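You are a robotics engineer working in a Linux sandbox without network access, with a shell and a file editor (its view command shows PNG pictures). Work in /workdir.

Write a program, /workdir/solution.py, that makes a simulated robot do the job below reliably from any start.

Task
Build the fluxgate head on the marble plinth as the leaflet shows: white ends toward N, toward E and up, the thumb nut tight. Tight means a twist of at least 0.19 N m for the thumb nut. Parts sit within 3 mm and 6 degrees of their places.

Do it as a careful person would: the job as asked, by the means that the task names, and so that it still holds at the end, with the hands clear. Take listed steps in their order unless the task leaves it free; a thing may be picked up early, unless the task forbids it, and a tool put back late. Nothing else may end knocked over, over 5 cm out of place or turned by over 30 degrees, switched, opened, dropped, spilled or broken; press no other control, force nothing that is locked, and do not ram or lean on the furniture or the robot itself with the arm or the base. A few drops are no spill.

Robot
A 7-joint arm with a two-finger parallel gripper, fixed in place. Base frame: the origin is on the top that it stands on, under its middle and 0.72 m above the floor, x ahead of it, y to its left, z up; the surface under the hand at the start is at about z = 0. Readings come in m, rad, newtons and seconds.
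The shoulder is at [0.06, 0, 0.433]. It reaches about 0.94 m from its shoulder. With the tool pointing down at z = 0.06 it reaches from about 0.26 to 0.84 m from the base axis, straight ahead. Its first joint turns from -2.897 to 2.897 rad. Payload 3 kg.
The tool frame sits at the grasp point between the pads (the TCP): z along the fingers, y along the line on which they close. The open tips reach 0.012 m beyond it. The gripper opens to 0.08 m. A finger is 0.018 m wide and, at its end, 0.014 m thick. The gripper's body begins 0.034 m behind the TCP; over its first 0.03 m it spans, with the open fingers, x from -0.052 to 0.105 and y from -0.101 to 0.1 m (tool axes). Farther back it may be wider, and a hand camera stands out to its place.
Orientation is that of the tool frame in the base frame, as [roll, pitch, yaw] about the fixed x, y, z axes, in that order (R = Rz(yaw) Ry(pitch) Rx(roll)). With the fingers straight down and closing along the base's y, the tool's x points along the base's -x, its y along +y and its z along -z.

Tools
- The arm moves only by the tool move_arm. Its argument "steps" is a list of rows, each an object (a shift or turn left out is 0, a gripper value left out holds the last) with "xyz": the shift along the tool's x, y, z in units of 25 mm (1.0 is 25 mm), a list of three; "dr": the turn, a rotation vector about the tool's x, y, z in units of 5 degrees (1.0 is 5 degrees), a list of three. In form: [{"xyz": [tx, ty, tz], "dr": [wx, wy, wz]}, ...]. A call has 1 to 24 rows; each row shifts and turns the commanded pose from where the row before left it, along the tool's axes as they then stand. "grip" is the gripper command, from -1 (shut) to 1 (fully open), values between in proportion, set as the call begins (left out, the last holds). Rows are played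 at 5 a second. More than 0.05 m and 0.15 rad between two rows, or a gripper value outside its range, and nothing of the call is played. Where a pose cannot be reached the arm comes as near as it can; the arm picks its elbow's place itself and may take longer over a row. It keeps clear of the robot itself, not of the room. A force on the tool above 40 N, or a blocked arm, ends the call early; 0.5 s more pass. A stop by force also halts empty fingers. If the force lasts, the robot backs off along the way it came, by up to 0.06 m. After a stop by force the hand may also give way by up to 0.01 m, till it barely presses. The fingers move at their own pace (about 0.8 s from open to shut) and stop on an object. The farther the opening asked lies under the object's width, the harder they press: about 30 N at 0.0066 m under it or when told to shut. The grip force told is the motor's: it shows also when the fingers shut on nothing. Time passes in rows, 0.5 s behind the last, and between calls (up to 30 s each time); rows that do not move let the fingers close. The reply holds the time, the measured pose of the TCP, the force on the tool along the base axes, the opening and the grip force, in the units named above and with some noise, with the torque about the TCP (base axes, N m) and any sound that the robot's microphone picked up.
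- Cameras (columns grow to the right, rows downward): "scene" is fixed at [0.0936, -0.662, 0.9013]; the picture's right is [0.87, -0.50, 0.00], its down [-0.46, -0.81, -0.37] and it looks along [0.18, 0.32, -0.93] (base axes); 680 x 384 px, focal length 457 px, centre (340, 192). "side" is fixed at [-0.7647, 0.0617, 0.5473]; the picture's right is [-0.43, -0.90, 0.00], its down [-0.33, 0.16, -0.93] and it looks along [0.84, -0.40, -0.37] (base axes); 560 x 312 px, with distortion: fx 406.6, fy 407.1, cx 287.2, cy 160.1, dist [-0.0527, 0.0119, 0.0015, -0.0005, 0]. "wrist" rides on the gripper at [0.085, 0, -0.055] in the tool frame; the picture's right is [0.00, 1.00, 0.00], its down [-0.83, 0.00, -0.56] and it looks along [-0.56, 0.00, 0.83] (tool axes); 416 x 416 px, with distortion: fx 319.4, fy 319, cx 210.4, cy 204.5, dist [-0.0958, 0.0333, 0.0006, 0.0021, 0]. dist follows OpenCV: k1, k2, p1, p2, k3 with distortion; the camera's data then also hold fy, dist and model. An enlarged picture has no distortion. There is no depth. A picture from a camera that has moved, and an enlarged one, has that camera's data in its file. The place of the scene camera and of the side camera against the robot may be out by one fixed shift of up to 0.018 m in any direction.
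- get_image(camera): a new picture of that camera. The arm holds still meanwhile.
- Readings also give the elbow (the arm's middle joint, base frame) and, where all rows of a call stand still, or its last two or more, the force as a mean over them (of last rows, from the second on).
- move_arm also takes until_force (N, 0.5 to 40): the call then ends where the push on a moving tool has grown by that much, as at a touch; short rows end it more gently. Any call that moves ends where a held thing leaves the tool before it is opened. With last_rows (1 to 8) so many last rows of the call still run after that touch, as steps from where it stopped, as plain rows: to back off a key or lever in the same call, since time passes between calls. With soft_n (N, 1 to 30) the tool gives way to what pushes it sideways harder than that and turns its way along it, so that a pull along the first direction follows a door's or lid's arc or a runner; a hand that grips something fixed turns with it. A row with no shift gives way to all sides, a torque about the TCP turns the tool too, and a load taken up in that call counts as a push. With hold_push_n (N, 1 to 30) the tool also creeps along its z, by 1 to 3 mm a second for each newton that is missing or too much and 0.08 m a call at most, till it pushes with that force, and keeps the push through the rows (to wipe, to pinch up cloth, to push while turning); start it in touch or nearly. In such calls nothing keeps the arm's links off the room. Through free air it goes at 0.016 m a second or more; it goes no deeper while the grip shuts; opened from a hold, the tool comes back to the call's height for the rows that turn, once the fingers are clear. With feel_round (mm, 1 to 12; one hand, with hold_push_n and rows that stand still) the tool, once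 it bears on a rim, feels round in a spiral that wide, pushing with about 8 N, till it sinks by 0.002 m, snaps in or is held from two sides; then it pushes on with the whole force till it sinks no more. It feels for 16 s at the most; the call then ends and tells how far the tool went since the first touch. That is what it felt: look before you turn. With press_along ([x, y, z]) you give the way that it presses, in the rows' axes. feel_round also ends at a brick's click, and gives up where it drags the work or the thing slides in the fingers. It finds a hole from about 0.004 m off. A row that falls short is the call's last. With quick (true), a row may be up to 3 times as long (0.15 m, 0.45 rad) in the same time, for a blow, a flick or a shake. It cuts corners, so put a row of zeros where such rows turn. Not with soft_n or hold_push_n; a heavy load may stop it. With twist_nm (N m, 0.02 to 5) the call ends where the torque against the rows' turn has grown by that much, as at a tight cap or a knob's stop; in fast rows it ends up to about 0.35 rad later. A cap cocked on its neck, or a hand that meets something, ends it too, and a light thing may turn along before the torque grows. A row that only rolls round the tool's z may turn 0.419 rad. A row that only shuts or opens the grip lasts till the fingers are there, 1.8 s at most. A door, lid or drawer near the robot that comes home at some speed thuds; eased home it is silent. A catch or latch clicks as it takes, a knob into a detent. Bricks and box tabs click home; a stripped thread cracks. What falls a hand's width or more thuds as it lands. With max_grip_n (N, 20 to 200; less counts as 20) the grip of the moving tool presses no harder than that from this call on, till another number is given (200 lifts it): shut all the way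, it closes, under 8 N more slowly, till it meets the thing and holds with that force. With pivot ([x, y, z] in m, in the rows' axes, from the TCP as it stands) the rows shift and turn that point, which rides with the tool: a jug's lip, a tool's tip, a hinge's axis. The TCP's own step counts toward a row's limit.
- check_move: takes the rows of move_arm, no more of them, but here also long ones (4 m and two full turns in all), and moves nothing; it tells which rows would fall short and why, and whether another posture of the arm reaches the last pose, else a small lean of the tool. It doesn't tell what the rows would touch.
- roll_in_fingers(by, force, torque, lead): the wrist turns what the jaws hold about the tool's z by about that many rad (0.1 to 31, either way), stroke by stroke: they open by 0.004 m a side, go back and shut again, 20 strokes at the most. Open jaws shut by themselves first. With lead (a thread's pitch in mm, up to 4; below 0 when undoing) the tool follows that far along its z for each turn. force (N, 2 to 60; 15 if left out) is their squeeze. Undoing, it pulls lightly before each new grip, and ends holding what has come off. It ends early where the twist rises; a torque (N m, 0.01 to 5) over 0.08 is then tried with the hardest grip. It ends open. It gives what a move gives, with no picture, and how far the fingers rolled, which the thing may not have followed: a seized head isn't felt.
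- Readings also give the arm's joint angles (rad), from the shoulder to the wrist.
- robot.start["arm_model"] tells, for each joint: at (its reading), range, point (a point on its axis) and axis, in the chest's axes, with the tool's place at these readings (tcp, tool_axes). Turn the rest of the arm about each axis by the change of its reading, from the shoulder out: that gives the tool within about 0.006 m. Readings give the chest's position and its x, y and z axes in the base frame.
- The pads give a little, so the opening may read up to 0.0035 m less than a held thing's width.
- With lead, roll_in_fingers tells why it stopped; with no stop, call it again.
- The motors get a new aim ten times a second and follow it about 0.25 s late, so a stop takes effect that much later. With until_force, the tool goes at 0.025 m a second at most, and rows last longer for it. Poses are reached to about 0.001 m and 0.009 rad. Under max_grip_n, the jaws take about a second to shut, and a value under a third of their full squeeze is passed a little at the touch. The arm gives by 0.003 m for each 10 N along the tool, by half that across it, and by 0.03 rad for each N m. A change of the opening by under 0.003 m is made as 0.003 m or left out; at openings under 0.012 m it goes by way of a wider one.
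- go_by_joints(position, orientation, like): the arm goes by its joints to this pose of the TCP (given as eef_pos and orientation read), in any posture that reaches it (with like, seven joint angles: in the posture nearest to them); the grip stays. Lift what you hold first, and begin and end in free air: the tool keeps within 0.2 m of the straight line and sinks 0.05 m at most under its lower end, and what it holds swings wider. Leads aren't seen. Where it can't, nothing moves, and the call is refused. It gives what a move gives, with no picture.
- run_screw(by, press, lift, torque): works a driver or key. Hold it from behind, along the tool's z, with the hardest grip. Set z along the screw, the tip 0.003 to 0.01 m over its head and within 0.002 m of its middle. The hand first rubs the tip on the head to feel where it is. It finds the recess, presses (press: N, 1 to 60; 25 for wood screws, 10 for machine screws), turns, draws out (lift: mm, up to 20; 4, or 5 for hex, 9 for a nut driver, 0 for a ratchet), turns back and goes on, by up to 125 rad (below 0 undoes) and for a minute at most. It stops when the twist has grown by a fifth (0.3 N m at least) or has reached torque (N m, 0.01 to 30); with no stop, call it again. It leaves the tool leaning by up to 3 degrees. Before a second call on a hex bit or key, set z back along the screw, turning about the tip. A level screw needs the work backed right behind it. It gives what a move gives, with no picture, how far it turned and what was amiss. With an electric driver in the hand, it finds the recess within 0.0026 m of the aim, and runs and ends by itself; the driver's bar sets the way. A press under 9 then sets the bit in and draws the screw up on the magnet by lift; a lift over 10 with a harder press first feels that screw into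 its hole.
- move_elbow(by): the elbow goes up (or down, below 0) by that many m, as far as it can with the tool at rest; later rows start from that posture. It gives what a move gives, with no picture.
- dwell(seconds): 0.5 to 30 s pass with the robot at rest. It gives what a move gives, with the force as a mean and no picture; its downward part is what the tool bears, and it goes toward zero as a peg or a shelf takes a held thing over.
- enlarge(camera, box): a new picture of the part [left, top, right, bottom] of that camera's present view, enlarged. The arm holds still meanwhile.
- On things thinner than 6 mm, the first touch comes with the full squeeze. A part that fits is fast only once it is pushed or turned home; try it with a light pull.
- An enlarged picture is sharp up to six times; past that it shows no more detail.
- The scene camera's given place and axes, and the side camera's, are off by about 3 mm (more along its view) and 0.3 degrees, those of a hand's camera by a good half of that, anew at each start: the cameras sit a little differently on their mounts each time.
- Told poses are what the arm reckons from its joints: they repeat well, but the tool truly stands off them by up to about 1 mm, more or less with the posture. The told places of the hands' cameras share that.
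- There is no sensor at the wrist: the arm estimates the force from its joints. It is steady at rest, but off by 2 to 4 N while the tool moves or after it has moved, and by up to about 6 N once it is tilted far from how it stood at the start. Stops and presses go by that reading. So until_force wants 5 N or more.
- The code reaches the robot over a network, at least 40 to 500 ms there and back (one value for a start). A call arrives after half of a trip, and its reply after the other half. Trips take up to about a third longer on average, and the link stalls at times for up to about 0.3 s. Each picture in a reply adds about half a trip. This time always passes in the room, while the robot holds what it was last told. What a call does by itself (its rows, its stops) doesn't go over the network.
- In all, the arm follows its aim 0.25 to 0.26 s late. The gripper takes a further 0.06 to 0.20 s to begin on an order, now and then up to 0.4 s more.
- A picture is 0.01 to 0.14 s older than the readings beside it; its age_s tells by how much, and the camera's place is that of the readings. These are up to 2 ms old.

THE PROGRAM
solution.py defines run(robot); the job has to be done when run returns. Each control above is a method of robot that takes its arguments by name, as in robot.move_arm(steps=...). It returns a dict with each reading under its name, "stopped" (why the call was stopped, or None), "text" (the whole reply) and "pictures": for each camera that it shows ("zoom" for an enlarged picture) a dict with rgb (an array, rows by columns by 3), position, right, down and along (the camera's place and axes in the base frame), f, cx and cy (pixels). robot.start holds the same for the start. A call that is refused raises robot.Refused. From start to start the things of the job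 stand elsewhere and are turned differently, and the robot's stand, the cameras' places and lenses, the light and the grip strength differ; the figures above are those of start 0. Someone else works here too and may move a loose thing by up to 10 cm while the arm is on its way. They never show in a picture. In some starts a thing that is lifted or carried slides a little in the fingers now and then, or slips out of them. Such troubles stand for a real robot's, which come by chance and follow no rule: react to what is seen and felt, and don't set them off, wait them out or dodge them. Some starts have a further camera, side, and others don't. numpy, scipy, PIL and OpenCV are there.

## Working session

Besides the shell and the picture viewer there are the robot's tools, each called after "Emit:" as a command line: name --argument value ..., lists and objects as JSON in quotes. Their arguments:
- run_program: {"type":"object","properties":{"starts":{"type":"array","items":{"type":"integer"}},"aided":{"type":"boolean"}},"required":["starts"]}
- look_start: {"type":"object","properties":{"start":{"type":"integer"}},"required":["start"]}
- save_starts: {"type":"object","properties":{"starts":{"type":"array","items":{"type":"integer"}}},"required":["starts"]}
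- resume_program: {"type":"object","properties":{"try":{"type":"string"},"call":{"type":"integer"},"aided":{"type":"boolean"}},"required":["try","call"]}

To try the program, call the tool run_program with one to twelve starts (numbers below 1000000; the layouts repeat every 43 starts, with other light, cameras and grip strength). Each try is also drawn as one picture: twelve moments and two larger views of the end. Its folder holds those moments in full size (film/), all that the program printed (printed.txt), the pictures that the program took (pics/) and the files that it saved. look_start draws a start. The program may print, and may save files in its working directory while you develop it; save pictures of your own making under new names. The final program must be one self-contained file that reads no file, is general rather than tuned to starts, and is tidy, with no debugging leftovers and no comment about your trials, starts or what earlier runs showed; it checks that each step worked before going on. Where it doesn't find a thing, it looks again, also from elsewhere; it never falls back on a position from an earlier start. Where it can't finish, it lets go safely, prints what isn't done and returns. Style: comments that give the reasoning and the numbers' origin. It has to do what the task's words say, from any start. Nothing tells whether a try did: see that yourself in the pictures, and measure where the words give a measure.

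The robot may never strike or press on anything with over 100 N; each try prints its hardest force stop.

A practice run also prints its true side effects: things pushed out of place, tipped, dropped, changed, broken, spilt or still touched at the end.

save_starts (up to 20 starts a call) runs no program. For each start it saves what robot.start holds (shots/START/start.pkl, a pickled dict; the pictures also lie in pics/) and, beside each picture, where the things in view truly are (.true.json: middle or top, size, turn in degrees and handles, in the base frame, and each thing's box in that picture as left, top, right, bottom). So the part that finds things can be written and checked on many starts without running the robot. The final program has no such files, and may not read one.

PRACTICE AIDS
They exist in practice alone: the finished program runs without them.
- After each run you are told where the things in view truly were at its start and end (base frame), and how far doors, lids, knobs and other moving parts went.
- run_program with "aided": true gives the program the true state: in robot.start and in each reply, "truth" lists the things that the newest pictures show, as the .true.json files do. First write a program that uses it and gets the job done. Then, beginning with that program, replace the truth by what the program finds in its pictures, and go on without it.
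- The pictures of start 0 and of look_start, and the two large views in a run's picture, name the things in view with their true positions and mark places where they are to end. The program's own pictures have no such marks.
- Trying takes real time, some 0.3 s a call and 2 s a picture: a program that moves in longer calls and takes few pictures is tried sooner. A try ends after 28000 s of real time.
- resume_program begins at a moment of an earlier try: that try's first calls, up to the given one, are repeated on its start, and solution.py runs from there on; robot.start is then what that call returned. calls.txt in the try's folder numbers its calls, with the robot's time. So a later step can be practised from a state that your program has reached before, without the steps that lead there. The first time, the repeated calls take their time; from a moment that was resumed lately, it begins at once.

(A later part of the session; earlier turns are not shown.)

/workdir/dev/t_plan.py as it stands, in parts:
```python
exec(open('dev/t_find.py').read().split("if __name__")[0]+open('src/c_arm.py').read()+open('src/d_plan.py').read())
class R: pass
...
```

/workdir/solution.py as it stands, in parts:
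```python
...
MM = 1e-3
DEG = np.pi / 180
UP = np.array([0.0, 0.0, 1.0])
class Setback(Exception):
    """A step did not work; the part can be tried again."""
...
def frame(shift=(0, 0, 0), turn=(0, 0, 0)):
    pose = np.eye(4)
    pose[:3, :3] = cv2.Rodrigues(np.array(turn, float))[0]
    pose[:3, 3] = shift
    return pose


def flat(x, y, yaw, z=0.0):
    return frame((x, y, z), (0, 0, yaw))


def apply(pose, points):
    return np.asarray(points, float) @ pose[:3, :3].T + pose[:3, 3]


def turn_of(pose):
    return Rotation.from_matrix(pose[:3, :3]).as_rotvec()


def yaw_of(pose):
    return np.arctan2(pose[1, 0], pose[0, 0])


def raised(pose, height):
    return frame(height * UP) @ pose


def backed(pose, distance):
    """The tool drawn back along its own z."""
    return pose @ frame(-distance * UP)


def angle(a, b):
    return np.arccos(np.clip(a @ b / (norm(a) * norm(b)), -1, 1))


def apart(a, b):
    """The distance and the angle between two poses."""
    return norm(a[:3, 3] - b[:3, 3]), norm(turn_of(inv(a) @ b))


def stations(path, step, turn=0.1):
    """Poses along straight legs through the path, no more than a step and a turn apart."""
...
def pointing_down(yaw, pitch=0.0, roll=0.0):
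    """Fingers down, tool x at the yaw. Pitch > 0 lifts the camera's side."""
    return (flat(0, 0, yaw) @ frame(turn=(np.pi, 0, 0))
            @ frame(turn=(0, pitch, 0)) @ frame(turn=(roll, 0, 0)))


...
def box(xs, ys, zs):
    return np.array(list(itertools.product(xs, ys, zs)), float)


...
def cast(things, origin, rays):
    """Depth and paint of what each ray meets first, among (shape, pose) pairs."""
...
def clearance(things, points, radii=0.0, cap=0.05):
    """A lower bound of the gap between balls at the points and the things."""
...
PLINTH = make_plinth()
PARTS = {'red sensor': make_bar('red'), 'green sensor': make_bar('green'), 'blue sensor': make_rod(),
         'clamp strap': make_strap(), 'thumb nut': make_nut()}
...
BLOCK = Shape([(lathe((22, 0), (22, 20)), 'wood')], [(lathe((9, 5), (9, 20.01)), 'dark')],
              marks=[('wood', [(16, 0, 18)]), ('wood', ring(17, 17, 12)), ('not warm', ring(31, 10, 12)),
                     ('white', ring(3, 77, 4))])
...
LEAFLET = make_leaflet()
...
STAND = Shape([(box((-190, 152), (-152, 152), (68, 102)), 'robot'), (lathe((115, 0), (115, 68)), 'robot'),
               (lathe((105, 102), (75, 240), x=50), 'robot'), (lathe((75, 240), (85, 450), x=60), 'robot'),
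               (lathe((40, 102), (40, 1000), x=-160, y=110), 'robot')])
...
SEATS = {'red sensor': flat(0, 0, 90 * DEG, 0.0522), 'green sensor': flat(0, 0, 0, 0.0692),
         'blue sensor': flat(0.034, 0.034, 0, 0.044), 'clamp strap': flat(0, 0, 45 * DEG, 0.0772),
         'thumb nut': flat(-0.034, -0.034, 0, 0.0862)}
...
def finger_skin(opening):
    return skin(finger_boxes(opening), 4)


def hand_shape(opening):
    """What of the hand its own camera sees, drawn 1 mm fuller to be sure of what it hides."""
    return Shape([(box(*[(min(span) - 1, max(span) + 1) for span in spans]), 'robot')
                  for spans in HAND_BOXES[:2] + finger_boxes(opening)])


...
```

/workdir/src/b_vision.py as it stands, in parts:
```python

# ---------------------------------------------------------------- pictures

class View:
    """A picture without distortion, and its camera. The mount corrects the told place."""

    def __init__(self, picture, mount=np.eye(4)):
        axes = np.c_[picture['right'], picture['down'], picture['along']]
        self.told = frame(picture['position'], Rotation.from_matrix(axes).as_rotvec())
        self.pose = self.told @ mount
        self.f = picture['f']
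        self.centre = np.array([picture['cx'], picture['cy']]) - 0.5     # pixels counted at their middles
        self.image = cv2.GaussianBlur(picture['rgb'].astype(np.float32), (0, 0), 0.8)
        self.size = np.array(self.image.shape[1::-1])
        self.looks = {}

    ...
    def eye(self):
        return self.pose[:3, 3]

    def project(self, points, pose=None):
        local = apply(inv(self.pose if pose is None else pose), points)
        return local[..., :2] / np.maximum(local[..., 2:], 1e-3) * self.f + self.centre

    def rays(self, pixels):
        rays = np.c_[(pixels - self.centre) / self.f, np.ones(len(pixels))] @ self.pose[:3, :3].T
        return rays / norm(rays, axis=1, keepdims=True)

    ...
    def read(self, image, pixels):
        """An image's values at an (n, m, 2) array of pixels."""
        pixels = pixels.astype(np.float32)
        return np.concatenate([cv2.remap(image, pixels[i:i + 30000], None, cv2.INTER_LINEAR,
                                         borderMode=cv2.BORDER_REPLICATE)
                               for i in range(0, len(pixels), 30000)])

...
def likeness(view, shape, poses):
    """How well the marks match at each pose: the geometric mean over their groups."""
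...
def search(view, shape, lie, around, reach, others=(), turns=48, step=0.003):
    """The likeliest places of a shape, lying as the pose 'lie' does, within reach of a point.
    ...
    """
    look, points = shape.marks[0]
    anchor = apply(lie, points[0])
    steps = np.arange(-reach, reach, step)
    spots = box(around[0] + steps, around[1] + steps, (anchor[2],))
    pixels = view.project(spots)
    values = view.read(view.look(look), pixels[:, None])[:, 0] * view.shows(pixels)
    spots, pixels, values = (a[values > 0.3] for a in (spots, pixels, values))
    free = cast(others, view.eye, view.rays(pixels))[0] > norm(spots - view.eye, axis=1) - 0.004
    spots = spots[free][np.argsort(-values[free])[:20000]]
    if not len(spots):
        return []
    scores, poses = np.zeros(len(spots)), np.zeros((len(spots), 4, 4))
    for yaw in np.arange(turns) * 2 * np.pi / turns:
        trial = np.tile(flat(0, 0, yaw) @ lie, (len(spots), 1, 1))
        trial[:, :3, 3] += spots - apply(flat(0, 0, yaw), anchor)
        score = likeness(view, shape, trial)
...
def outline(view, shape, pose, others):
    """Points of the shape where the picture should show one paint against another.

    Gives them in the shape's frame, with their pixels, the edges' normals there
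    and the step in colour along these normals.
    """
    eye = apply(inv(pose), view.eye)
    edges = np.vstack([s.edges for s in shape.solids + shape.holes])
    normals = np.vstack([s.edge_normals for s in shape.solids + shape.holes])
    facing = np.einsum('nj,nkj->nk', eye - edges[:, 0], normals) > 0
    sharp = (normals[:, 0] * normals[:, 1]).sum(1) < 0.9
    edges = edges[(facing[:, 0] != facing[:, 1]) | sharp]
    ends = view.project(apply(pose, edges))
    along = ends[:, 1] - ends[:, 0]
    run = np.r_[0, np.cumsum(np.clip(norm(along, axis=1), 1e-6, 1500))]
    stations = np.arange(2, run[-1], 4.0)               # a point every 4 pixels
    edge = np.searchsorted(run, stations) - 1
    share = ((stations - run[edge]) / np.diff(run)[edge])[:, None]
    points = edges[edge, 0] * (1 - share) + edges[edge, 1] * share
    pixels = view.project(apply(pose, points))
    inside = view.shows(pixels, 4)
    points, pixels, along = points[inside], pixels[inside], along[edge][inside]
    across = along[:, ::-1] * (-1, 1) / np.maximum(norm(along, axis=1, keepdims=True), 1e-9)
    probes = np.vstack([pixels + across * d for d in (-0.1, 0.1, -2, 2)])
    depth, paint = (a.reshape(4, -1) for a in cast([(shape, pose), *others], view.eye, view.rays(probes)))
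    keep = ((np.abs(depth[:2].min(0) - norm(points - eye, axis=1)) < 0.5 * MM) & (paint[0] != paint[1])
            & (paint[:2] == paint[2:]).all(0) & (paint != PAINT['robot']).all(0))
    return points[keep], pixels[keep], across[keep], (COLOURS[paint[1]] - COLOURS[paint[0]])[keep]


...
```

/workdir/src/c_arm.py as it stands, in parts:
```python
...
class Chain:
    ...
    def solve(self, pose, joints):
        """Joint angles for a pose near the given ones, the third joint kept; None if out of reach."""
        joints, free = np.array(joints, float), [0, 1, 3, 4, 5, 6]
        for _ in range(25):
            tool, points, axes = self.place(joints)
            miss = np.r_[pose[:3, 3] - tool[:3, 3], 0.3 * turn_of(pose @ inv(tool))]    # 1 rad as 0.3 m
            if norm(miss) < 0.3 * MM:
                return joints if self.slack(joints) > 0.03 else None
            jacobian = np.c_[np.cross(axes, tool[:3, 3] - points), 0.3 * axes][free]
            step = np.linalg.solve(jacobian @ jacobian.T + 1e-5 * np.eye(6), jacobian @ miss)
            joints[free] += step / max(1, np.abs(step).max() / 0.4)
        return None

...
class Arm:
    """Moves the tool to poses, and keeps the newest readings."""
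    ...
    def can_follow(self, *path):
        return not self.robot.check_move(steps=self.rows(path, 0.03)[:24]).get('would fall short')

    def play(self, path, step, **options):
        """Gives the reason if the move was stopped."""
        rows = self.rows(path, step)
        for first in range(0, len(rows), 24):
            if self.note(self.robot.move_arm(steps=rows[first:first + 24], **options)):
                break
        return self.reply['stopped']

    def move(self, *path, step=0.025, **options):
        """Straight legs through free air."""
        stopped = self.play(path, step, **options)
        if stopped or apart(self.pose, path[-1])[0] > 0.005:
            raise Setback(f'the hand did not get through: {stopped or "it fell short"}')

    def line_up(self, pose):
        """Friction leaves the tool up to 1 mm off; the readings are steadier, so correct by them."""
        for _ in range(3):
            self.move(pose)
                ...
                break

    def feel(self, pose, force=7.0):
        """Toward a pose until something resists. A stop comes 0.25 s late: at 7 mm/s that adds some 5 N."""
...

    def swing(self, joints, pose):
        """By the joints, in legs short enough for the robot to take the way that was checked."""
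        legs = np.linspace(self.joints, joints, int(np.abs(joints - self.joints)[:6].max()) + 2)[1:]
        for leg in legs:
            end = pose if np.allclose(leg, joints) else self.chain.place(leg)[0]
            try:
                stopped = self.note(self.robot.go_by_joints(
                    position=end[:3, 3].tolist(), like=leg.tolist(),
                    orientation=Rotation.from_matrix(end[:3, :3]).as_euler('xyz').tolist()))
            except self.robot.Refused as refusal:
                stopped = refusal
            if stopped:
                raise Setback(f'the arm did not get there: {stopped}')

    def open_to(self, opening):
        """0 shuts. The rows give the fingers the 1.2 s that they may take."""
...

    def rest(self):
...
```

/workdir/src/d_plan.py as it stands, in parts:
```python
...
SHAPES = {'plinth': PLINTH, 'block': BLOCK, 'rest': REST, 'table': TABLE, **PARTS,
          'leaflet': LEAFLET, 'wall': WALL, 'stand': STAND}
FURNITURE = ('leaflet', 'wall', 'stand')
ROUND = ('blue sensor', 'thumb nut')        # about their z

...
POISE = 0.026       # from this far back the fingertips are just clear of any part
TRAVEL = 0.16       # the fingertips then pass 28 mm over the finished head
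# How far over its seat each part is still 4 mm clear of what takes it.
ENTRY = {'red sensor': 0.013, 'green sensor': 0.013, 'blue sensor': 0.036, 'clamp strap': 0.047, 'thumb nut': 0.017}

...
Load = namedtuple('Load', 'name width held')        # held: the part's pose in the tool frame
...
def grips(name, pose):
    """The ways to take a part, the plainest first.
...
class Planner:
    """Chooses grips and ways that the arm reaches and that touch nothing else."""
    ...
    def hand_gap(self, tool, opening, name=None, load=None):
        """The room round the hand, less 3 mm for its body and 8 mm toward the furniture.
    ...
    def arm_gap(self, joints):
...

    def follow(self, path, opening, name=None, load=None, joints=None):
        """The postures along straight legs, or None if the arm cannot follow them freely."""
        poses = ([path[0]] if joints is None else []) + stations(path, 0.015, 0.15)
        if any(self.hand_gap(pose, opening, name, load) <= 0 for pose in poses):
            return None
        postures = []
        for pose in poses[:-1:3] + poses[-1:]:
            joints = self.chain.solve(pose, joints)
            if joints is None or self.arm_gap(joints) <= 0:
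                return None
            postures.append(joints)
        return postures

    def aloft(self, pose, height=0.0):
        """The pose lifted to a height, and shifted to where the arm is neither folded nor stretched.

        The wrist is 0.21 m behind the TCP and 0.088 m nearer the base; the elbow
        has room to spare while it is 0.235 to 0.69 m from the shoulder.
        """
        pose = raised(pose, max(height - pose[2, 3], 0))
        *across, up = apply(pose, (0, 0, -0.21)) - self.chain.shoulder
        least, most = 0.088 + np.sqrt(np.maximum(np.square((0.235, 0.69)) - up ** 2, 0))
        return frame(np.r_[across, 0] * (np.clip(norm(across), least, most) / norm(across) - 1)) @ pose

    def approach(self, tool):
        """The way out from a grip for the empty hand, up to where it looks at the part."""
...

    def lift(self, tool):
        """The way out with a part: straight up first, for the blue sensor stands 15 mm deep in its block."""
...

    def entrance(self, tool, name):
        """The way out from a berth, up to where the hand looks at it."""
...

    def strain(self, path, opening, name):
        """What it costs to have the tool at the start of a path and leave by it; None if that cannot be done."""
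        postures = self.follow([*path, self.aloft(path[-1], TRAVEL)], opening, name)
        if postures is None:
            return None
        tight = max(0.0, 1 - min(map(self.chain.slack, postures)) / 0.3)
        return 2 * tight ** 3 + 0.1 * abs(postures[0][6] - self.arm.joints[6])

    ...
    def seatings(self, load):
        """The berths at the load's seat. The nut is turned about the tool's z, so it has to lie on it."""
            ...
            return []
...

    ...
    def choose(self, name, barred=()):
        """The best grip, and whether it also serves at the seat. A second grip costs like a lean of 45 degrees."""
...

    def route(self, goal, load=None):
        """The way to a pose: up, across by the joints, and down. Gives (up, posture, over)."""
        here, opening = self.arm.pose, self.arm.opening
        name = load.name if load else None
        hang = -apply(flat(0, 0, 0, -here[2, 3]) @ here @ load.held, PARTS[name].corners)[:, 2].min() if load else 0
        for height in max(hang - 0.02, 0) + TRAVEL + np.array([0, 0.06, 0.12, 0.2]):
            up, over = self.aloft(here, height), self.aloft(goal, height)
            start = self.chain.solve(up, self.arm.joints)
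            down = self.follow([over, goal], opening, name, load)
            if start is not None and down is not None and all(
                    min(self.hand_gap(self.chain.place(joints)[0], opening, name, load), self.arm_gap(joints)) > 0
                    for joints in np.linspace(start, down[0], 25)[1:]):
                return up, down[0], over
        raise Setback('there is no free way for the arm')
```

```bash
cd /workdir && python - <<'EOF'
s=open('src/c_arm.py').read()
s=s.replace("""        joints, free = np.array(joints, float), [0, 1, 3, 4, 5, 6]
""","""        *across, along = apply(inv(pose), self.shoulder) + 0.21 * UP
        if np.hypot(norm(across) - 0.088, along) > 0.72:        # the wrist, from the shoulder
            return None
        joints, free = np.array(joints, float), [0, 1, 3, 4, 5, 6]
""")
open('src/c_arm.py','w').write(s)

s=open('src/d_plan.py').read()
old=s[s.index("    def follow("):s.index("    def aloft(")]
new='''    def follow(self, path, opening, name=None, load=None):
        """The postures at a path's corners, or None if the arm cannot follow it freely.

        The elbow stays straight up unless a joint would then come near its limit.
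        """
        if any(self.hand_gap(pose, opening, name, load) <= 0 for pose in path[:1] + stations(path, 0.015, 0.15)):
            return None
        best = 0.0, None
        for swivel in (0, 0.4, -0.4, 0.8, -0.8):
            joints, postures = self.chain.guess(path[0], swivel), []
            for pose in path:
                joints = self.chain.solve(pose, joints)
                if joints is None or self.arm_gap(joints) <= 0:
                    break
                postures.append(joints)
            else:
                slack = min(map(self.chain.slack, postures))
                if slack > best[0] + (0.05 if best[1] else 0):
                    best = slack, postures
            if best[0] > 0.12:
                break
        return best[1]

'''
s=s.replace(old,new)
s=s.replace("return 2 * tight ** 3 + 0.1 * abs(postures[0][6] - self.arm.joints[6])","return 2 * tight ** 3 + 2 * abs(postures[0][2]) + 0.1 * abs(postures[0][6] - self.arm.joints[6])")
old=s[s.index("    def route("):]
new='''    def layby(self, load):
        """A berth on the bare table from which the load can be taken again as its seat needs it."""
        name, here = load.name, self.arm.pose[:3, 3]
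        # The table's top reaches well beyond this stretch in front of the leaflet, where the parts lie.
        spots = apply(self.places['leaflet'], box(np.arange(-0.25, 0.31, 0.03), np.arange(-0.44, -0.16, 0.03), (0,)))
        awkward = np.abs(norm(spots[:, :2] - self.chain.shoulder[:2], axis=1) - 0.48)
        for spot in spots[np.argsort(norm(spots - here, axis=1) + 2 * awkward)]:
            if clearance(self.things('table'), spot[None] + 0.01 * UP, cap=0.1) < PARTS[name].radius + 0.02:
                continue
            for yaw in yaw_of(self.arm.pose @ load.held) + np.array([0, 30, -30, 60, -60, 90, -90, 140, -140]) * DEG:
                place = flat(*spot[:2], yaw, 0.008 if 'sensor' in name else 0)
                tips = apply(place @ inv(load.held), finger_skin(round(load.width + 0.005, 3)))[:, 2].min()
                berths = self.berths(load, raised(place, max(0.0005 - tips, 0)))
                if berths and any(self.strain(self.approach(grip.tool), grip.opening, name) is not None
                                  and self.seatings(Load(name, grip.width, grip.held))
                                  for grip in grips(name, place)[:24] if grip.cost == 0):
                    return berths[0][1]
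                if name in ROUND:
                    break
        raise Setback(f'there is no place to take the {name} anew')

    def route(self, way, opening, load=None):
        """How to get to the outer end of a way: the pose to rise to, then the postures to swing through."""
        here, name = self.arm.pose, load.name if load else None
        hang = here[2, 3] - apply(here @ load.held, PARTS[name].corners)[:, 2].min() if load else 0
        for height in TRAVEL + max(hang - 0.02, 0) + np.array([0, 0.06, 0.12, 0.2]):
            up = self.aloft(here, height)
            start = self.chain.solve(up, self.arm.joints)
            down = self.follow([*way, self.aloft(way[-1], height)], opening, name or self.taken(way[0]))
            if start is not None and down is not None and all(
                    min(self.hand_gap(self.chain.place(joints)[0], opening, name, load), self.arm_gap(joints)) > 0
                    for joints in np.linspace(start, down[-1], 25)[1:]):
                return up, down[-1], down[-2]
        raise Setback('there is no free way for the arm')
'''
s=s.replace(old,new)
s=s.replace("def route(self, way, opening, load=None):","def route(self, way, opening, name=None, load=None):").replace("here, name = self.arm.pose, load.name if load else None","here = self.arm.pose").replace("name or self.taken(way[0]))","name)")
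open('src/d_plan.py','w').write(s)
EOF
cat > src/e_job.py <<'EOF'


# ---------------------------------------------------------------- the job

# How each part may lie: the shape that tells it, that shape's pose over the table, the part's pose on it.
SAME = np.eye(4)
ON_SIDE = frame(turn=(0, np.pi / 2, 0))
LIES = {'red sensor': [(PARTS['red sensor'], frame(0.008 * UP), SAME)],
        'green sensor': [(PARTS['green sensor'], frame(0.008 * UP), SAME)],
        'blue sensor': [(BLOCK, SAME, frame(0.005 * UP)), (PARTS['blue sensor'], raised(ON_SIDE, 0.008), SAME)],
        'clamp strap': [(PARTS['clamp strap'], frame(0.014 * UP), SAME), (PARTS['clamp strap'], SAME, SAME)],
        'thumb nut': [(PARTS['thumb nut'], SAME, SAME)]}

IN_HAND = (3 * MM, 0.4 * MM, 2 * MM, 0.015, 0.06, 0.015)    # the pads leave a part free only along their faces
LOOSE = (3 * MM,) * 3 + (0.06,) * 3
CLEAR = 0.6         # this share of an outline in place is a sighting; a true one has 0.8 and more
TWIST = 0.28        # N m: half as much again as the task asks


class Eye:
    """The hand's camera."""

    def __init__(self, arm):
        self.arm = arm
        self.wide = View(arm.robot.start['pictures']['wrist'])
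        self.place = inv(arm.pose) @ self.wide.told
        self.mount = np.eye(4)

    def view(self, points=None, margin=0.01):
        """A picture without distortion: the whole view, or the part of it round some points."""
        size = self.wide.size
        low, side = np.zeros(2), size
        if points is not None:
            camera = self.arm.pose @ self.place
            pixels = self.wide.project(points, camera)
            pad = margin * self.wide.f / norm(points.mean(0) - camera[:3, 3])
            side = np.clip(np.ptp(pixels, axis=0).max() + 2 * pad, size / 5, size)
            low = np.clip((pixels.min(0) + pixels.max(0) - side) / 2, 0, size - side)
        reply = self.arm.robot.enlarge(camera='wrist', box=[int(n) for n in (*low, *(low + side))])
        return View(reply['pictures']['zoom'], self.mount)

    def facing(self, point, distance, yaw, pitch=0.0):
        """The tool's pose that has a point in the middle of the picture."""
        tool = pointing_down(yaw, pitch)
        return frame(point - apply(tool @ self.place, distance * UP)) @ tool


class Job:
    def __init__(self, robot):
        self.robot = robot
        self.arm = Arm(robot)
        self.eye = Eye(self.arm)
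        self.places = {'table': SAME, 'stand': SAME}
        self.planner = Planner(self.arm, self.places)
        self.scene_mount = SAME
        self.load = None

    # ------------------------------------------------------------ getting about

    def travel(self, way, opening=None, name=None):
        """Takes the hand to the outer end of a way."""
        goal, opening = way[-1], opening or self.arm.opening
        if np.less(apart(self.arm.pose, goal), (0.03, 0.2)).all():
            return self.arm.move(goal)
        up, over, posture = self.planner.route(way, opening, name, self.load)
        self.arm.move(up)
        self.arm.swing(over)
        self.arm.swing(posture, goal)

    def park(self):
        """Out of the scene camera's way: wall and leaflet are to the left of the work, open floor to its right."""
        scene = View(self.robot.start['pictures']['scene'])
        work = (self.places['plinth'][:3, 3] if 'plinth' in self.places
                else scene.eye - scene.pose[:3, 2] * scene.eye[2] / scene.pose[2, 2])
        bearing = max(self.arm.chain.bearing(work) - 70 * DEG, -150 * DEG)
        self.travel([flat(*self.arm.chain.shoulder[:2], bearing) @ frame((0.42, 0, 0.34)) @ pointing_down(np.pi)])

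    def overviews(self):
        """Pictures of the whole work: the scene camera's, then the hand's from several sides."""
        self.park()
        yield View(self.robot.get_image(camera='scene')['pictures']['scene'], self.scene_mount)
        bearing = self.arm.chain.bearing(self.arm.pose[:3, 3]) + 70 * DEG
        for turn, radius in itertools.product((0, -30, 25), (0.4, 0.65, 0.25)):
            point = apply(flat(*self.arm.chain.shoulder[:2], bearing + turn * DEG), (radius, 0, 0))
            try:
                self.travel([self.planner.aloft(self.eye.facing(
                    point, 0.42, bearing + turn * DEG + (np.pi if radius > 0.3 else np.pi / 2), 15 * DEG))])
            except Setback:
                continue
            self.arm.rest()
            yield self.eye.view()

    # ------------------------------------------------------------ seeing

    def others(self, *but):
        """What may hide a thing or stand behind it."""
        things = self.planner.things('table', 'wall', *but) + [(hand_shape(self.arm.opening), self.arm.pose)]
        if self.load and self.load.name not in but:
            things.append((PARTS[self.load.name], self.arm.pose @ self.load.held))
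        return things

    def survey(self):
        """Finds the plinth and the leaflet, calibrates the hand's camera, and notes where the parts seem to be."""
        self.spot_plinth(View(self.robot.start['pictures']['scene']))
        for scene in self.overviews():
            if self.spot_plinth(scene) and self.spot_leaflet(scene):
                break
        else:
            raise Setback('the plinth and the leaflet were not both found')
        rough = self.places['plinth']
        views = self.calibrate()
        # The first picture's camera is off by as much as the plinth was in it.
        shift = frame((self.places['plinth'][:3, 3] - rough[:3, 3]) * (1, 1, 0))
        self.scene_mount = inv(scene.told) @ shift @ scene.pose
        scene.pose = shift @ scene.pose
        self.places['leaflet'] = self.places['wall'] = fit(
            [scene, *views], LEAFLET, shift @ self.places['leaflet'], self.others('leaflet'), reaches=(12, 8, 5))[0]
        for name in PARTS:
            found = self.candidates(name, scene, self.places['plinth'][:3, 3], 0.5)
            if found and found[0][0] > 0.7:
                self.put(name, found[0][1])

    def spot_plinth(self, view):
        found = search(view, PLINTH, SAME, self.arm.chain.shoulder, 0.8, self.planner.things('table', 'wall', 'plinth'), 72)
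        if found and found[0][0] > 0.55:
            self.places['plinth'] = fit([view], PLINTH, found[0][1], reaches=(6, 4, 3))[0]
        return 'plinth' in self.places

    def spot_leaflet(self, view):
        plinth = self.places['plinth'][:3, 3]
        for score, pose in search(view, LEAFLET, SAME, plinth, 0.55, [(STAND, SAME)], 120, 0.008):
            if score > 0.7 and apply(inv(pose), plinth)[1] < -0.15:          # it faces the plinth
                self.places['leaflet'] = self.places['wall'] = pose
                return True
        return False

    def calibrate(self):
        """The plinth seen from three sides gives both its place and the camera's true mount."""
        middle, views = apply(self.places['plinth'], 0.05 * UP), []
        for turns in ((180, 160, 200), (80, 100, 60, 120), (280, 260, 240)):
            for turn in turns:
                try:
                    self.travel([self.planner.aloft(self.eye.facing(
                        middle, 0.23, self.arm.chain.bearing(middle) + turn * DEG), TRAVEL)])
                except Setback:
                    continue
                self.arm.rest()
                views.append(self.eye.view())
                views[-1].hand = hand_shape(self.arm.opening), self.arm.pose
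                if len(views) == 1:
                    self.sight_plinth(views)
                    middle = apply(self.places['plinth'], 0.05 * UP)
                break
        plinth, share, mount = fit(views, PLINTH, self.places['plinth'], reaches=(5, 3, 2, 1.2, 0.8), mount=SAME)
        if share < CLEAR or len(views) < 2:
            raise Setback('the plinth could not be measured')
        self.places['plinth'], self.eye.mount = plinth, mount
        return views

    def sight_plinth(self, views):
        """Measures the plinth anew; what is already on it goes along."""
        old = self.places['plinth']
        others = self.others('plinth')
        pose, share, _ = fit(views, PLINTH, old, others)
        if share < CLEAR:
            for _, guess in search(views[0], PLINTH, SAME, old[:3, 3], 0.16, turns=90)[:1]:
                pose, share, _ = fit(views, PLINTH, guess, others, reaches=(6, 4, 2.5, 1.5, 0.8))
        if share < CLEAR * 0.8:
            raise Setback('the plinth is not where it was')
        self.places['plinth'] = pose

    def put(self, name, pose):
        """Notes a part's place, and that of the holder it is on."""
        self.places[name] = pose
        if name == 'blue sensor' and pose[2, 2] > 0.9 and pose[2, 3] < 0.02:
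            self.places['block'] = flat(*pose[:2, 3], 0)
        if name == 'clamp strap' and abs(pose[2, 3] - 0.014) < 0.003:
            self.places['rest'] = flat(*pose[:2, 3], yaw_of(pose)) @ frame((0.002, 0, 0))

    def candidates(self, name, view, around, reach):
        """(likeness, pose) of what may be the part in a picture, the likeliest first."""
        others = self.others(name, {'blue sensor': 'block', 'clamp strap': 'rest'}.get(name))
        found = []
        for rank, (shape, lie, offset) in enumerate(LIES[name]):
            turns = 1 if lie[2, 2] ** 2 > 0.9 and name in ROUND else 72
            found += [(score - 0.03 * rank, pose @ offset)
                      for score, pose in search(view, shape, lie, around, reach, others, turns)[:2]]
        return sorted(found, key=lambda candidate: -candidate[0])

    def sight(self, name):
        """Measures a part that the hand is over. Tells whether it was there."""
        self.arm.rest()
        shape, old = PARTS[name], self.places[name]
        for reach in (0.025, 0.16):
            view = self.eye.view(apply(old, shape.corners) if reach < 0.1 else None, reach)
            best = CLEAR, None
            for _, guess in self.candidates(name, view, apply(old, shape.middle), reach + shape.radius / 2)[:3]:
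                self.put(name, guess)
                pose, share, _ = fit([view], shape, guess, self.others(name))
                if share > best[0]:
                    best = share, pose
            if best[1] is not None:
                self.put(name, best[1])
                return True
        del self.places[name]
        return False

    def find(self, name):
        """Looks for a part all over, and goes over whatever may be it."""
        for view in self.overviews():
            for score, pose in self.candidates(name, view, self.places['plinth'][:3, 3], 0.55)[:2]:
                self.put(name, pose)
                grip = self.planner.choose(name)[0] if score > 0.6 else None
                if grip:
                    self.travel(self.planner.approach(grip.tool), grip.opening, name)
                    if self.sight(name):
                        return
                self.places.pop(name, None)
        raise Setback(f'the {name} is nowhere to be seen')

    def sight_load(self, views):
        """Measures how the part sits in the fingers, where it may have slid or swung."""
        name, tool = self.load.name, self.arm.pose
        shape, pose = PARTS[name], tool @ self.load.held
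        slides = np.array([tool @ frame((x * MM, 0, z * MM), (0, swing * DEG, 0)) @ self.load.held for x, z, swing in
                           itertools.product(range(-24, 25, 3), range(-6, 13, 3), range(-30, 31, 5))])
        guesses = pose, slides[likeness(views[0], shape, slides).argmax()]
        pose, share, _ = max((fit(views, shape, guess, self.others(name), IN_HAND, tool) for guess in guesses),
                             key=lambda result: result[1])
        if share < CLEAR * 0.8:
            raise Setback(f'the {name} is not seen in the fingers')
        self.load = self.load._replace(held=inv(tool) @ pose)

    def is_home(self, name):
        """Whether a part lies in its seat: within half of what the task allows."""
        self.arm.rest()
        seat = self.places['plinth'] @ SEATS[name]
        views = [self.eye.view(), self.eye.view(apply(seat, PARTS[name].corners))]
        self.sight_plinth(views)
        seat = self.places['plinth'] @ SEATS[name]
        pose, share, _ = fit(views, PARTS[name], seat, self.others(name), LOOSE)
        self.places[name] = pose
        axis = 2 if name in ROUND else 0
        return (share > CLEAR and norm(apply(pose, PARTS[name].middle) - apply(seat, PARTS[name].middle)) < 2 * MM
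                and angle(pose[:3, axis], seat[:3, axis]) < 4 * DEG)

    # ------------------------------------------------------------ handling

    def pick(self, name):
        """Takes a part. It is measured again just before the fingers go down, for it may have been moved."""
        barred, seen = [], False
        for _ in range(12):
            if name not in self.places:
                self.find(name)
            grip = self.planner.choose(name, barred)[0]
            if grip is None:
                raise Setback(f'the hand cannot get at the {name}')
            way = self.planner.approach(grip.tool)
            if not (seen and np.less(apart(self.arm.pose, way[2]), (0.03, 0.2)).all()):
                self.travel(way, grip.opening, name)
                seen = self.sight(name)
            elif self.arm.can_follow(way[1], way[0], *self.planner.lift(grip.tool)[1:]):
                break
            else:
                barred.append(grip.tool)
        else:
            raise Setback(f'no grip on the {name} was found')
        self.arm.open_to(grip.opening)
        before = self.places[name]
        self.arm.move(way[1])
        if not self.sight(name) or apart(before, self.places[name])[0] > 4 * MM:
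            self.arm.move(way[2])
            raise Setback(f'the {name} has moved')
        tool = frame((self.places[name][:3, 3] - before[:3, 3]) * (1, 1, 0)) @ grip.tool
        self.arm.line_up(backed(tool, POISE))
        self.arm.play([tool], 3 * MM, until_force=8.0)
        if apart(self.arm.pose, tool)[0] > 2.5 * MM:
            self.arm.move(*way[1:])
            raise Setback(f'the fingers met something on the way to the {name}')
        self.arm.open_to(0)
        if not -4.5 * MM < self.arm.opening - grip.width < 3 * MM:         # the pads give by up to 3.5 mm
            self.arm.open_to(grip.opening)
            self.arm.move(*way[1:])
            raise Setback(f'the fingers did not close on the {name}')
        self.load = Load(name, grip.width, grip.held)
        del self.places[name]
        self.arm.move(*self.planner.lift(tool)[1:], step=0.012)
        self.arm.rest()
        self.sight_load([self.eye.view(apply(self.arm.pose @ grip.held, PARTS[name].corners), 0.02)])

    def release(self, way):
        name, width, held = self.load
        self.places[name] = self.arm.pose @ held
        self.arm.open_to(width + 0.005)
        self.load = None
        self.arm.move(*way[1:], step=0.012)

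    def set_aside(self):
        """Lays the load on the table, to take it again in a better grip."""
        tool, name = self.planner.layby(self.load), self.load.name
        way = self.planner.entrance(tool, name)
        self.travel(way, self.load.width, name)
        self.arm.move(raised(tool, 0.008))
        self.arm.feel(raised(tool, -0.003), 6.0)
        self.release(way)

    def aim(self, spot):
        """Measures the load and the plinth in the same pictures. Gives the tool's pose that has the load at the spot."""
        self.arm.rest()
        corners = PARTS[self.load.name].corners
        views = [self.eye.view(), self.eye.view(np.vstack([apply(self.arm.pose @ self.load.held, corners),
                                                           apply(self.places['plinth'] @ spot, corners)]))]
        self.sight_load(views)
        self.sight_plinth(views)
        return self.places['plinth'] @ spot @ inv(self.load.held)

    def seat(self, tool):
        """Brings the load from its berth's outer end into its seat, and lets go."""
        name = self.load.name
        spot = inv(self.places['plinth']) @ tool @ self.load.held
        self.travel(self.planner.entrance(tool, name), self.load.width, name)
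        tool = self.aim(spot)
        self.arm.move(raised(tool, ENTRY[name] + 0.01), raised(tool, ENTRY[name]))
        for _ in range(3):
            tool = self.aim(spot)
            self.arm.line_up(raised(tool, ENTRY[name]))
            if self.screw(tool) if name == 'thumb nut' else self.lower(tool):
                return self.release(self.planner.entrance(tool, name))
            self.arm.move(raised(tool, ENTRY[name]), step=0.005)
        raise Setback(f'the {name} does not go in')

    def lower(self, tool):
        self.arm.feel(raised(tool, -0.004))
        return self.arm.pose[2, 3] - tool[2, 3] < 2 * MM

    def screw(self, tool):
        raise NotImplementedError

    def install(self, name):
        for _ in range(4):
            self.pick(name)
            berths = self.planner.seatings(self.load)
            if berths:
                self.seat(berths[0][1])
                if not self.is_home(name):
                    raise Setback(f'the {name} is not in its seat')
                return
            self.set_aside()


def run(robot):
    job = Job(robot)
    job.survey()
    for name in PARTS:
        job.install(name)
EOF
python - <<'EOF'
s=open('/workdir/src/c_arm.py').read()
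s=s.replace("def swing(self, joints, pose):","def swing(self, joints, pose=None):").replace("end = pose if np.allclose(leg, joints) else","end = pose if pose is not None and np.allclose(leg, joints) else")
open('/workdir/src/c_arm.py','w').write(s)
s=open('/workdir/src/e_job.py').read()
s=s.replace("""                views[-1].hand = hand_shape(self.arm.opening), self.arm.pose
""","")
s=s.replace("""        return View(reply['pictures']['zoom'], self.mount)""","""        return View(reply['pictures']['zoom'], self.mount, [(hand_shape(self.arm.opening), self.arm.pose)])""")
s=s.replace(""" + [(hand_shape(self.arm.opening), self.arm.pose)]
        if self.load""","""
        if self.load""")
open('/workdir/src/e_job.py','w').write(s)
s=open('/workdir/src/b_vision.py').read()
s=s.replace('''The mount corrects the told place."""

    def __init__(self, picture, mount=np.eye(4)):
''','''

    The mount corrects the camera's told place. The hand is what the picture shows of it, as a list of things.
    """

    def __init__(self, picture, mount=np.eye(4), hand=()):
        self.hand = hand
''').replace("and its camera. \n","and its camera.\n")
s=s.replace("cast(others, view.eye, view.rays(pixels))","cast([*others, *view.hand], view.eye, view.rays(pixels))")
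s=s.replace("cast([(shape, pose), *others], view.eye","cast([(shape, pose), *others, *view.hand], view.eye")
open('/workdir/src/b_vision.py','w').write(s)
EOF
cat > dev/hooks.py <<'EOF'


# ================================================================ development hooks
import pickle as _pickle, time as _time, traceback as _tb
from PIL import Image as _Image
_n = [0]; _T0 = _time.time(); _fits = []; _job = [None]
_names = {id(v): k for k, v in SHAPES.items()}
def _p(T): return f'{(T[:3,3]*1e3).round(1).tolist()} yaw {yaw_of(T)/DEG:.1f} tilt {np.degrees(np.arccos(min(1,abs(T[2,2])))):.1f}'
_View_init = View.__init__
def _vi(self, picture, *a, **k):
    _View_init(self, picture, *a, **k); self.picture = picture
View.__init__ = _vi
_fit = fit
def fit(views, shape, pose, others=(), *a, **k):
    r = _fit(views, shape, pose, others, *a, **k); _n[0] += 1
    nm = _names.get(id(shape))
    print(f'   fit#{_n[0]} {nm} share {r[1]:.2f} {_p(r[0])} d {((r[0]-pose)[:3,3]*1e3).round(1).tolist()}'
          + (f' mount {(r[2][:3,3]*1e3).round(2)} {(turn_of(r[2])/DEG).round(2)}' if r[2] is not None else ''))
    _fits.append(dict(n=_n[0], views=[(v.picture, v.pose, [(h[1], _job[0].arm.opening) for h in v.hand]) for v in views], name=nm, pose=pose,
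                      others=[(_names.get(id(s)), p) for s, p in others], a=a, k=k, result=r))
    return r
def _trace(cls, name, show=lambda s, a, r: ''):
    f = getattr(cls, name)
    def g(self, *a, **k):
        try: r = f(self, *a, **k)
        except Setback as e:
            if not getattr(e, 'told', 0): print(f'!! {name}: {e}'); e.told = 1
            raise
        print(f'{name} {show(self, a, r)}'); return r
    setattr(cls, name, g)
_st = lambda s: f"t={s.reply['t']} {_p(s.pose)} F={s.reply['contact_force']} w={s.opening} {s.reply['stopped'] or ''}"
_trace(Arm, 'play', lambda s, a, r: f"err {((s.pose-a[0][-1])[:3,3]*1e3).round(1).tolist()} " + _st(s) + (' SOUND ' + str(s.reply.get('sound')) if s.reply.get('sound') else ''))
_trace(Arm, 'swing', lambda s, a, r: f"dq {np.abs(s.joints-a[0]).max():.2f} q {s.joints.round(1).tolist()} " + _st(s))
_trace(Arm, 'open_to', lambda s, a, r: f"{a[0]:.3f} f={s.reply['finger_force']} " + _st(s))
_trace(Arm, 'can_follow', lambda s, a, r: str(r))
_trace(Planner, 'choose', lambda s, a, r: a[0] + (f' cost {r[0].cost:.1f} direct {r[1]} {_p(r[0].tool)} x {inv(r[0].held)[0,3]*1e3:.0f} o {r[0].opening}' if r[0] else ' NONE'))
_trace(Job, 'sight_load', lambda s, a, r: f"held {(s.load.held[:3,3]*1e3).round(2).tolist()} x {s.load.held[:3,0].round(3).tolist()} z {s.load.held[:3,2].round(3).tolist()}")
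_trace(Job, 'candidates', lambda s, a, r: a[0] + ' ' + ' '.join(f'{c[0]:.2f}@{(c[1][:3,3]*1e3).round().astype(int).tolist()}' for c in r[:3]))
for _m in ('survey', 'is_home', 'pick', 'seat', 'set_aside', 'find', 'install'):
    _trace(Job, _m, lambda s, a, r: f"=== {a[0] if a and isinstance(a[0], str) else ''} {r if r is not None else ''} real {_time.time()-_T0:.0f}s")
_Job_init = Job.__init__
def _ji(self, robot): _Job_init(self, robot); _job[0] = self
Job.__init__ = _ji
_run = run
def run(robot):
    try: _run(robot)
    except Exception: print(_tb.format_exc())
    finally: _pickle.dump(_fits, open('fits.pkl', 'wb'))
EOF
cat > build.sh <<'EOF'
#!/bin/sh
# build.sh [dev files...]: concatenates the sources into solution.py
cd /workdir && cat src/*.py "$@" > solution.py && python -c "import solution"
EOF
chmod +x build.sh; ./build.sh dev/hooks.py
```

```text
(no output)
```

Emit:
run_program --starts '[6]'

```text
start 6: the program ran to its end; ended at 151 s after 115 calls; force stops 0; side effects: none; picture: runs/009_start6/film.png
truly, at the start (base frame, m): marble plinth middle [0.467, -0.044, 0.05], turned 1.0 degrees; fluxgate sensor middle [0.33, -0.184, 0.008], turned 151.0 degrees; fluxgate sensor middle [0.275, -0.03, 0.008], turned 43.0 degrees; fluxgate sensor middle [0.603, 0.097, 0.043], turned 7.0 degrees; clamp strap middle [0.659, -0.16, 0.019], turned 67.0 degrees; thumb nut middle [0.586, 0.029, 0.007], turned -36.0 degrees; leaflet middle [0.485, 0.246, 0.133], turned -1.0 degrees; sensor block middle [0.603, 0.097, 0.01], turned 7.0 degrees
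truly, at the end (base frame, m): marble plinth middle [0.467, -0.044, 0.05], turned 1.0 degrees; fluxgate sensor middle [0.33, -0.184, 0.008], turned 151.0 degrees; fluxgate sensor middle [0.275, -0.03, 0.008], turned 43.0 degrees; fluxgate sensor middle [0.603, 0.097, 0.043], turned 7.0 degrees; clamp strap middle [0.659, -0.16, 0.019], turned 67.0 degrees; thumb nut middle [0.586, 0.029, 0.007], turned -36.0 degrees; leaflet middle [0.485, 0.246, 0.133], turned -1.0 degrees; sensor block middle [0.603, 0.097, 0.01], turned 7.0 degrees
] yaw -174.4 tilt 15.0 F=[1.8, 1.3, -0.9] w=0.0802 
candidates red sensor 1.00@[331, -186, 8] 0.47@[364, -212, 8]
choose red sensor cost 0.8 direct True [330.6, -186.2, 15.1] yaw -30.0 tilt 12.0 x -0 o 0.028
play err [0.0, 0.0, 0.0] t=131.7 [389.1, 33.3, 321.9] yaw -174.4 tilt 15.0 F=[1.9, 1.2, -0.7] w=0.0802 
swing dq 0.05 q [-1.3, 0.3, 0.3, 2.7, -1.7, 0.0, -1.8] t=135.7 [352.8, -203.7, 160.2] yaw -29.8 tilt 11.9 F=[2.9, -0.7, 0.8] w=0.0802 
swing dq 0.01 q [-1.3, 0.5, 0.4, 2.6, -2.4, 0.2, -1.2] t=137.4 [323.5, -182.8, 87.9] yaw -30.1 tilt 12.0 F=[0.6, -0.4, 1.3] w=0.0802 
candidates red sensor 1.00@[325, -182, 8] 0.63@[357, -199, 8]
   fit#31 red sensor share 0.49 [328.8, -183.5, 8.0] yaw 150.7 tilt 0.0 d [3.4, -1.4, 0.0]
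   fit#32 red sensor share 0.27 [354.4, -197.2, 8.1] yaw -26.6 tilt 0.0 d [-2.2, 2.1, 0.1]
candidates red sensor 1.00@[325, -182, 8] 0.63@[357, -199, 8]
   fit#33 red sensor share 0.32 [327.4, -182.8, 8.0] yaw 150.8 tilt 0.0 d [2.0, -0.7, 0.0]
   fit#34 red sensor share 0.36 [354.8, -197.4, 8.0] yaw -26.3 tilt 0.0 d [-1.8, 1.8, 0.0]
play err [0.7, 0.3, 0.0] t=140.5 [353.3, -203.4, 160.0] yaw -30.0 tilt 11.9 F=[0.9, -1.7, -0.3] w=0.0802 
swing dq 0.01 q [0.1, 0.4, 0.0, 1.8, -0.0, 1.2, 0.0] t=145.2 [637.7, 57.1, 322.1] yaw -174.3 tilt 14.9 F=[1.7, 0.8, -0.4] w=0.0802 
swing dq 0.01 q [0.1, 0.4, 0.0, 1.8, -0.0, 1.2, 0.0] t=146.7 [638.5, 58.4, 322.0] yaw -174.3 tilt 14.9 F=[1.5, 0.7, -0.8] w=0.0802 
candidates red sensor 
play err [0.0, 0.0, 0.0] t=148.8 [638.4, 58.2, 322.0] yaw -174.3 tilt 14.9 F=[1.8, 0.7, -0.9] w=0.0802 
!! swing: the arm did not get there: it found no way there; nothing moved
!! find: the red sensor is nowhere to be seen
Traceback (most recent call last):
  File "solution.py", line 1376, in run
    try: _run(robot)
         ~~~~^^^^^^^
  File "solution.py", line 1330, in run
    job.install(name)
    ~~~~~~~~~~~^^^^^^
  File "solution.py", line 1355, in g
    try: r = f(self, *a, **k)
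             ~^^^^^^^^^^^^^^^
  File "solution.py", line 1316, in install
    self.pick(name)
    ~~~~~~~~~^^^^^^
  File "solution.py", line 1355, in g
    try: r = f(self, *a, **k)
             ~^^^^^^^^^^^^^^^
  File "solution.py", line 1229, in pick
    self.find(name)
    ~~~~~~~~~^^^^^^
  File "solution.py", line 1355, in g
    try: r = f(self, *a, **k)
             ~^^^^^^^^^^^^^^^
  File "solution.py", line 1194, in find
    raise Setback(f'the {name} is nowhere to be seen')
<run_path>.Setback: the red sensor is nowhere to be seen
```

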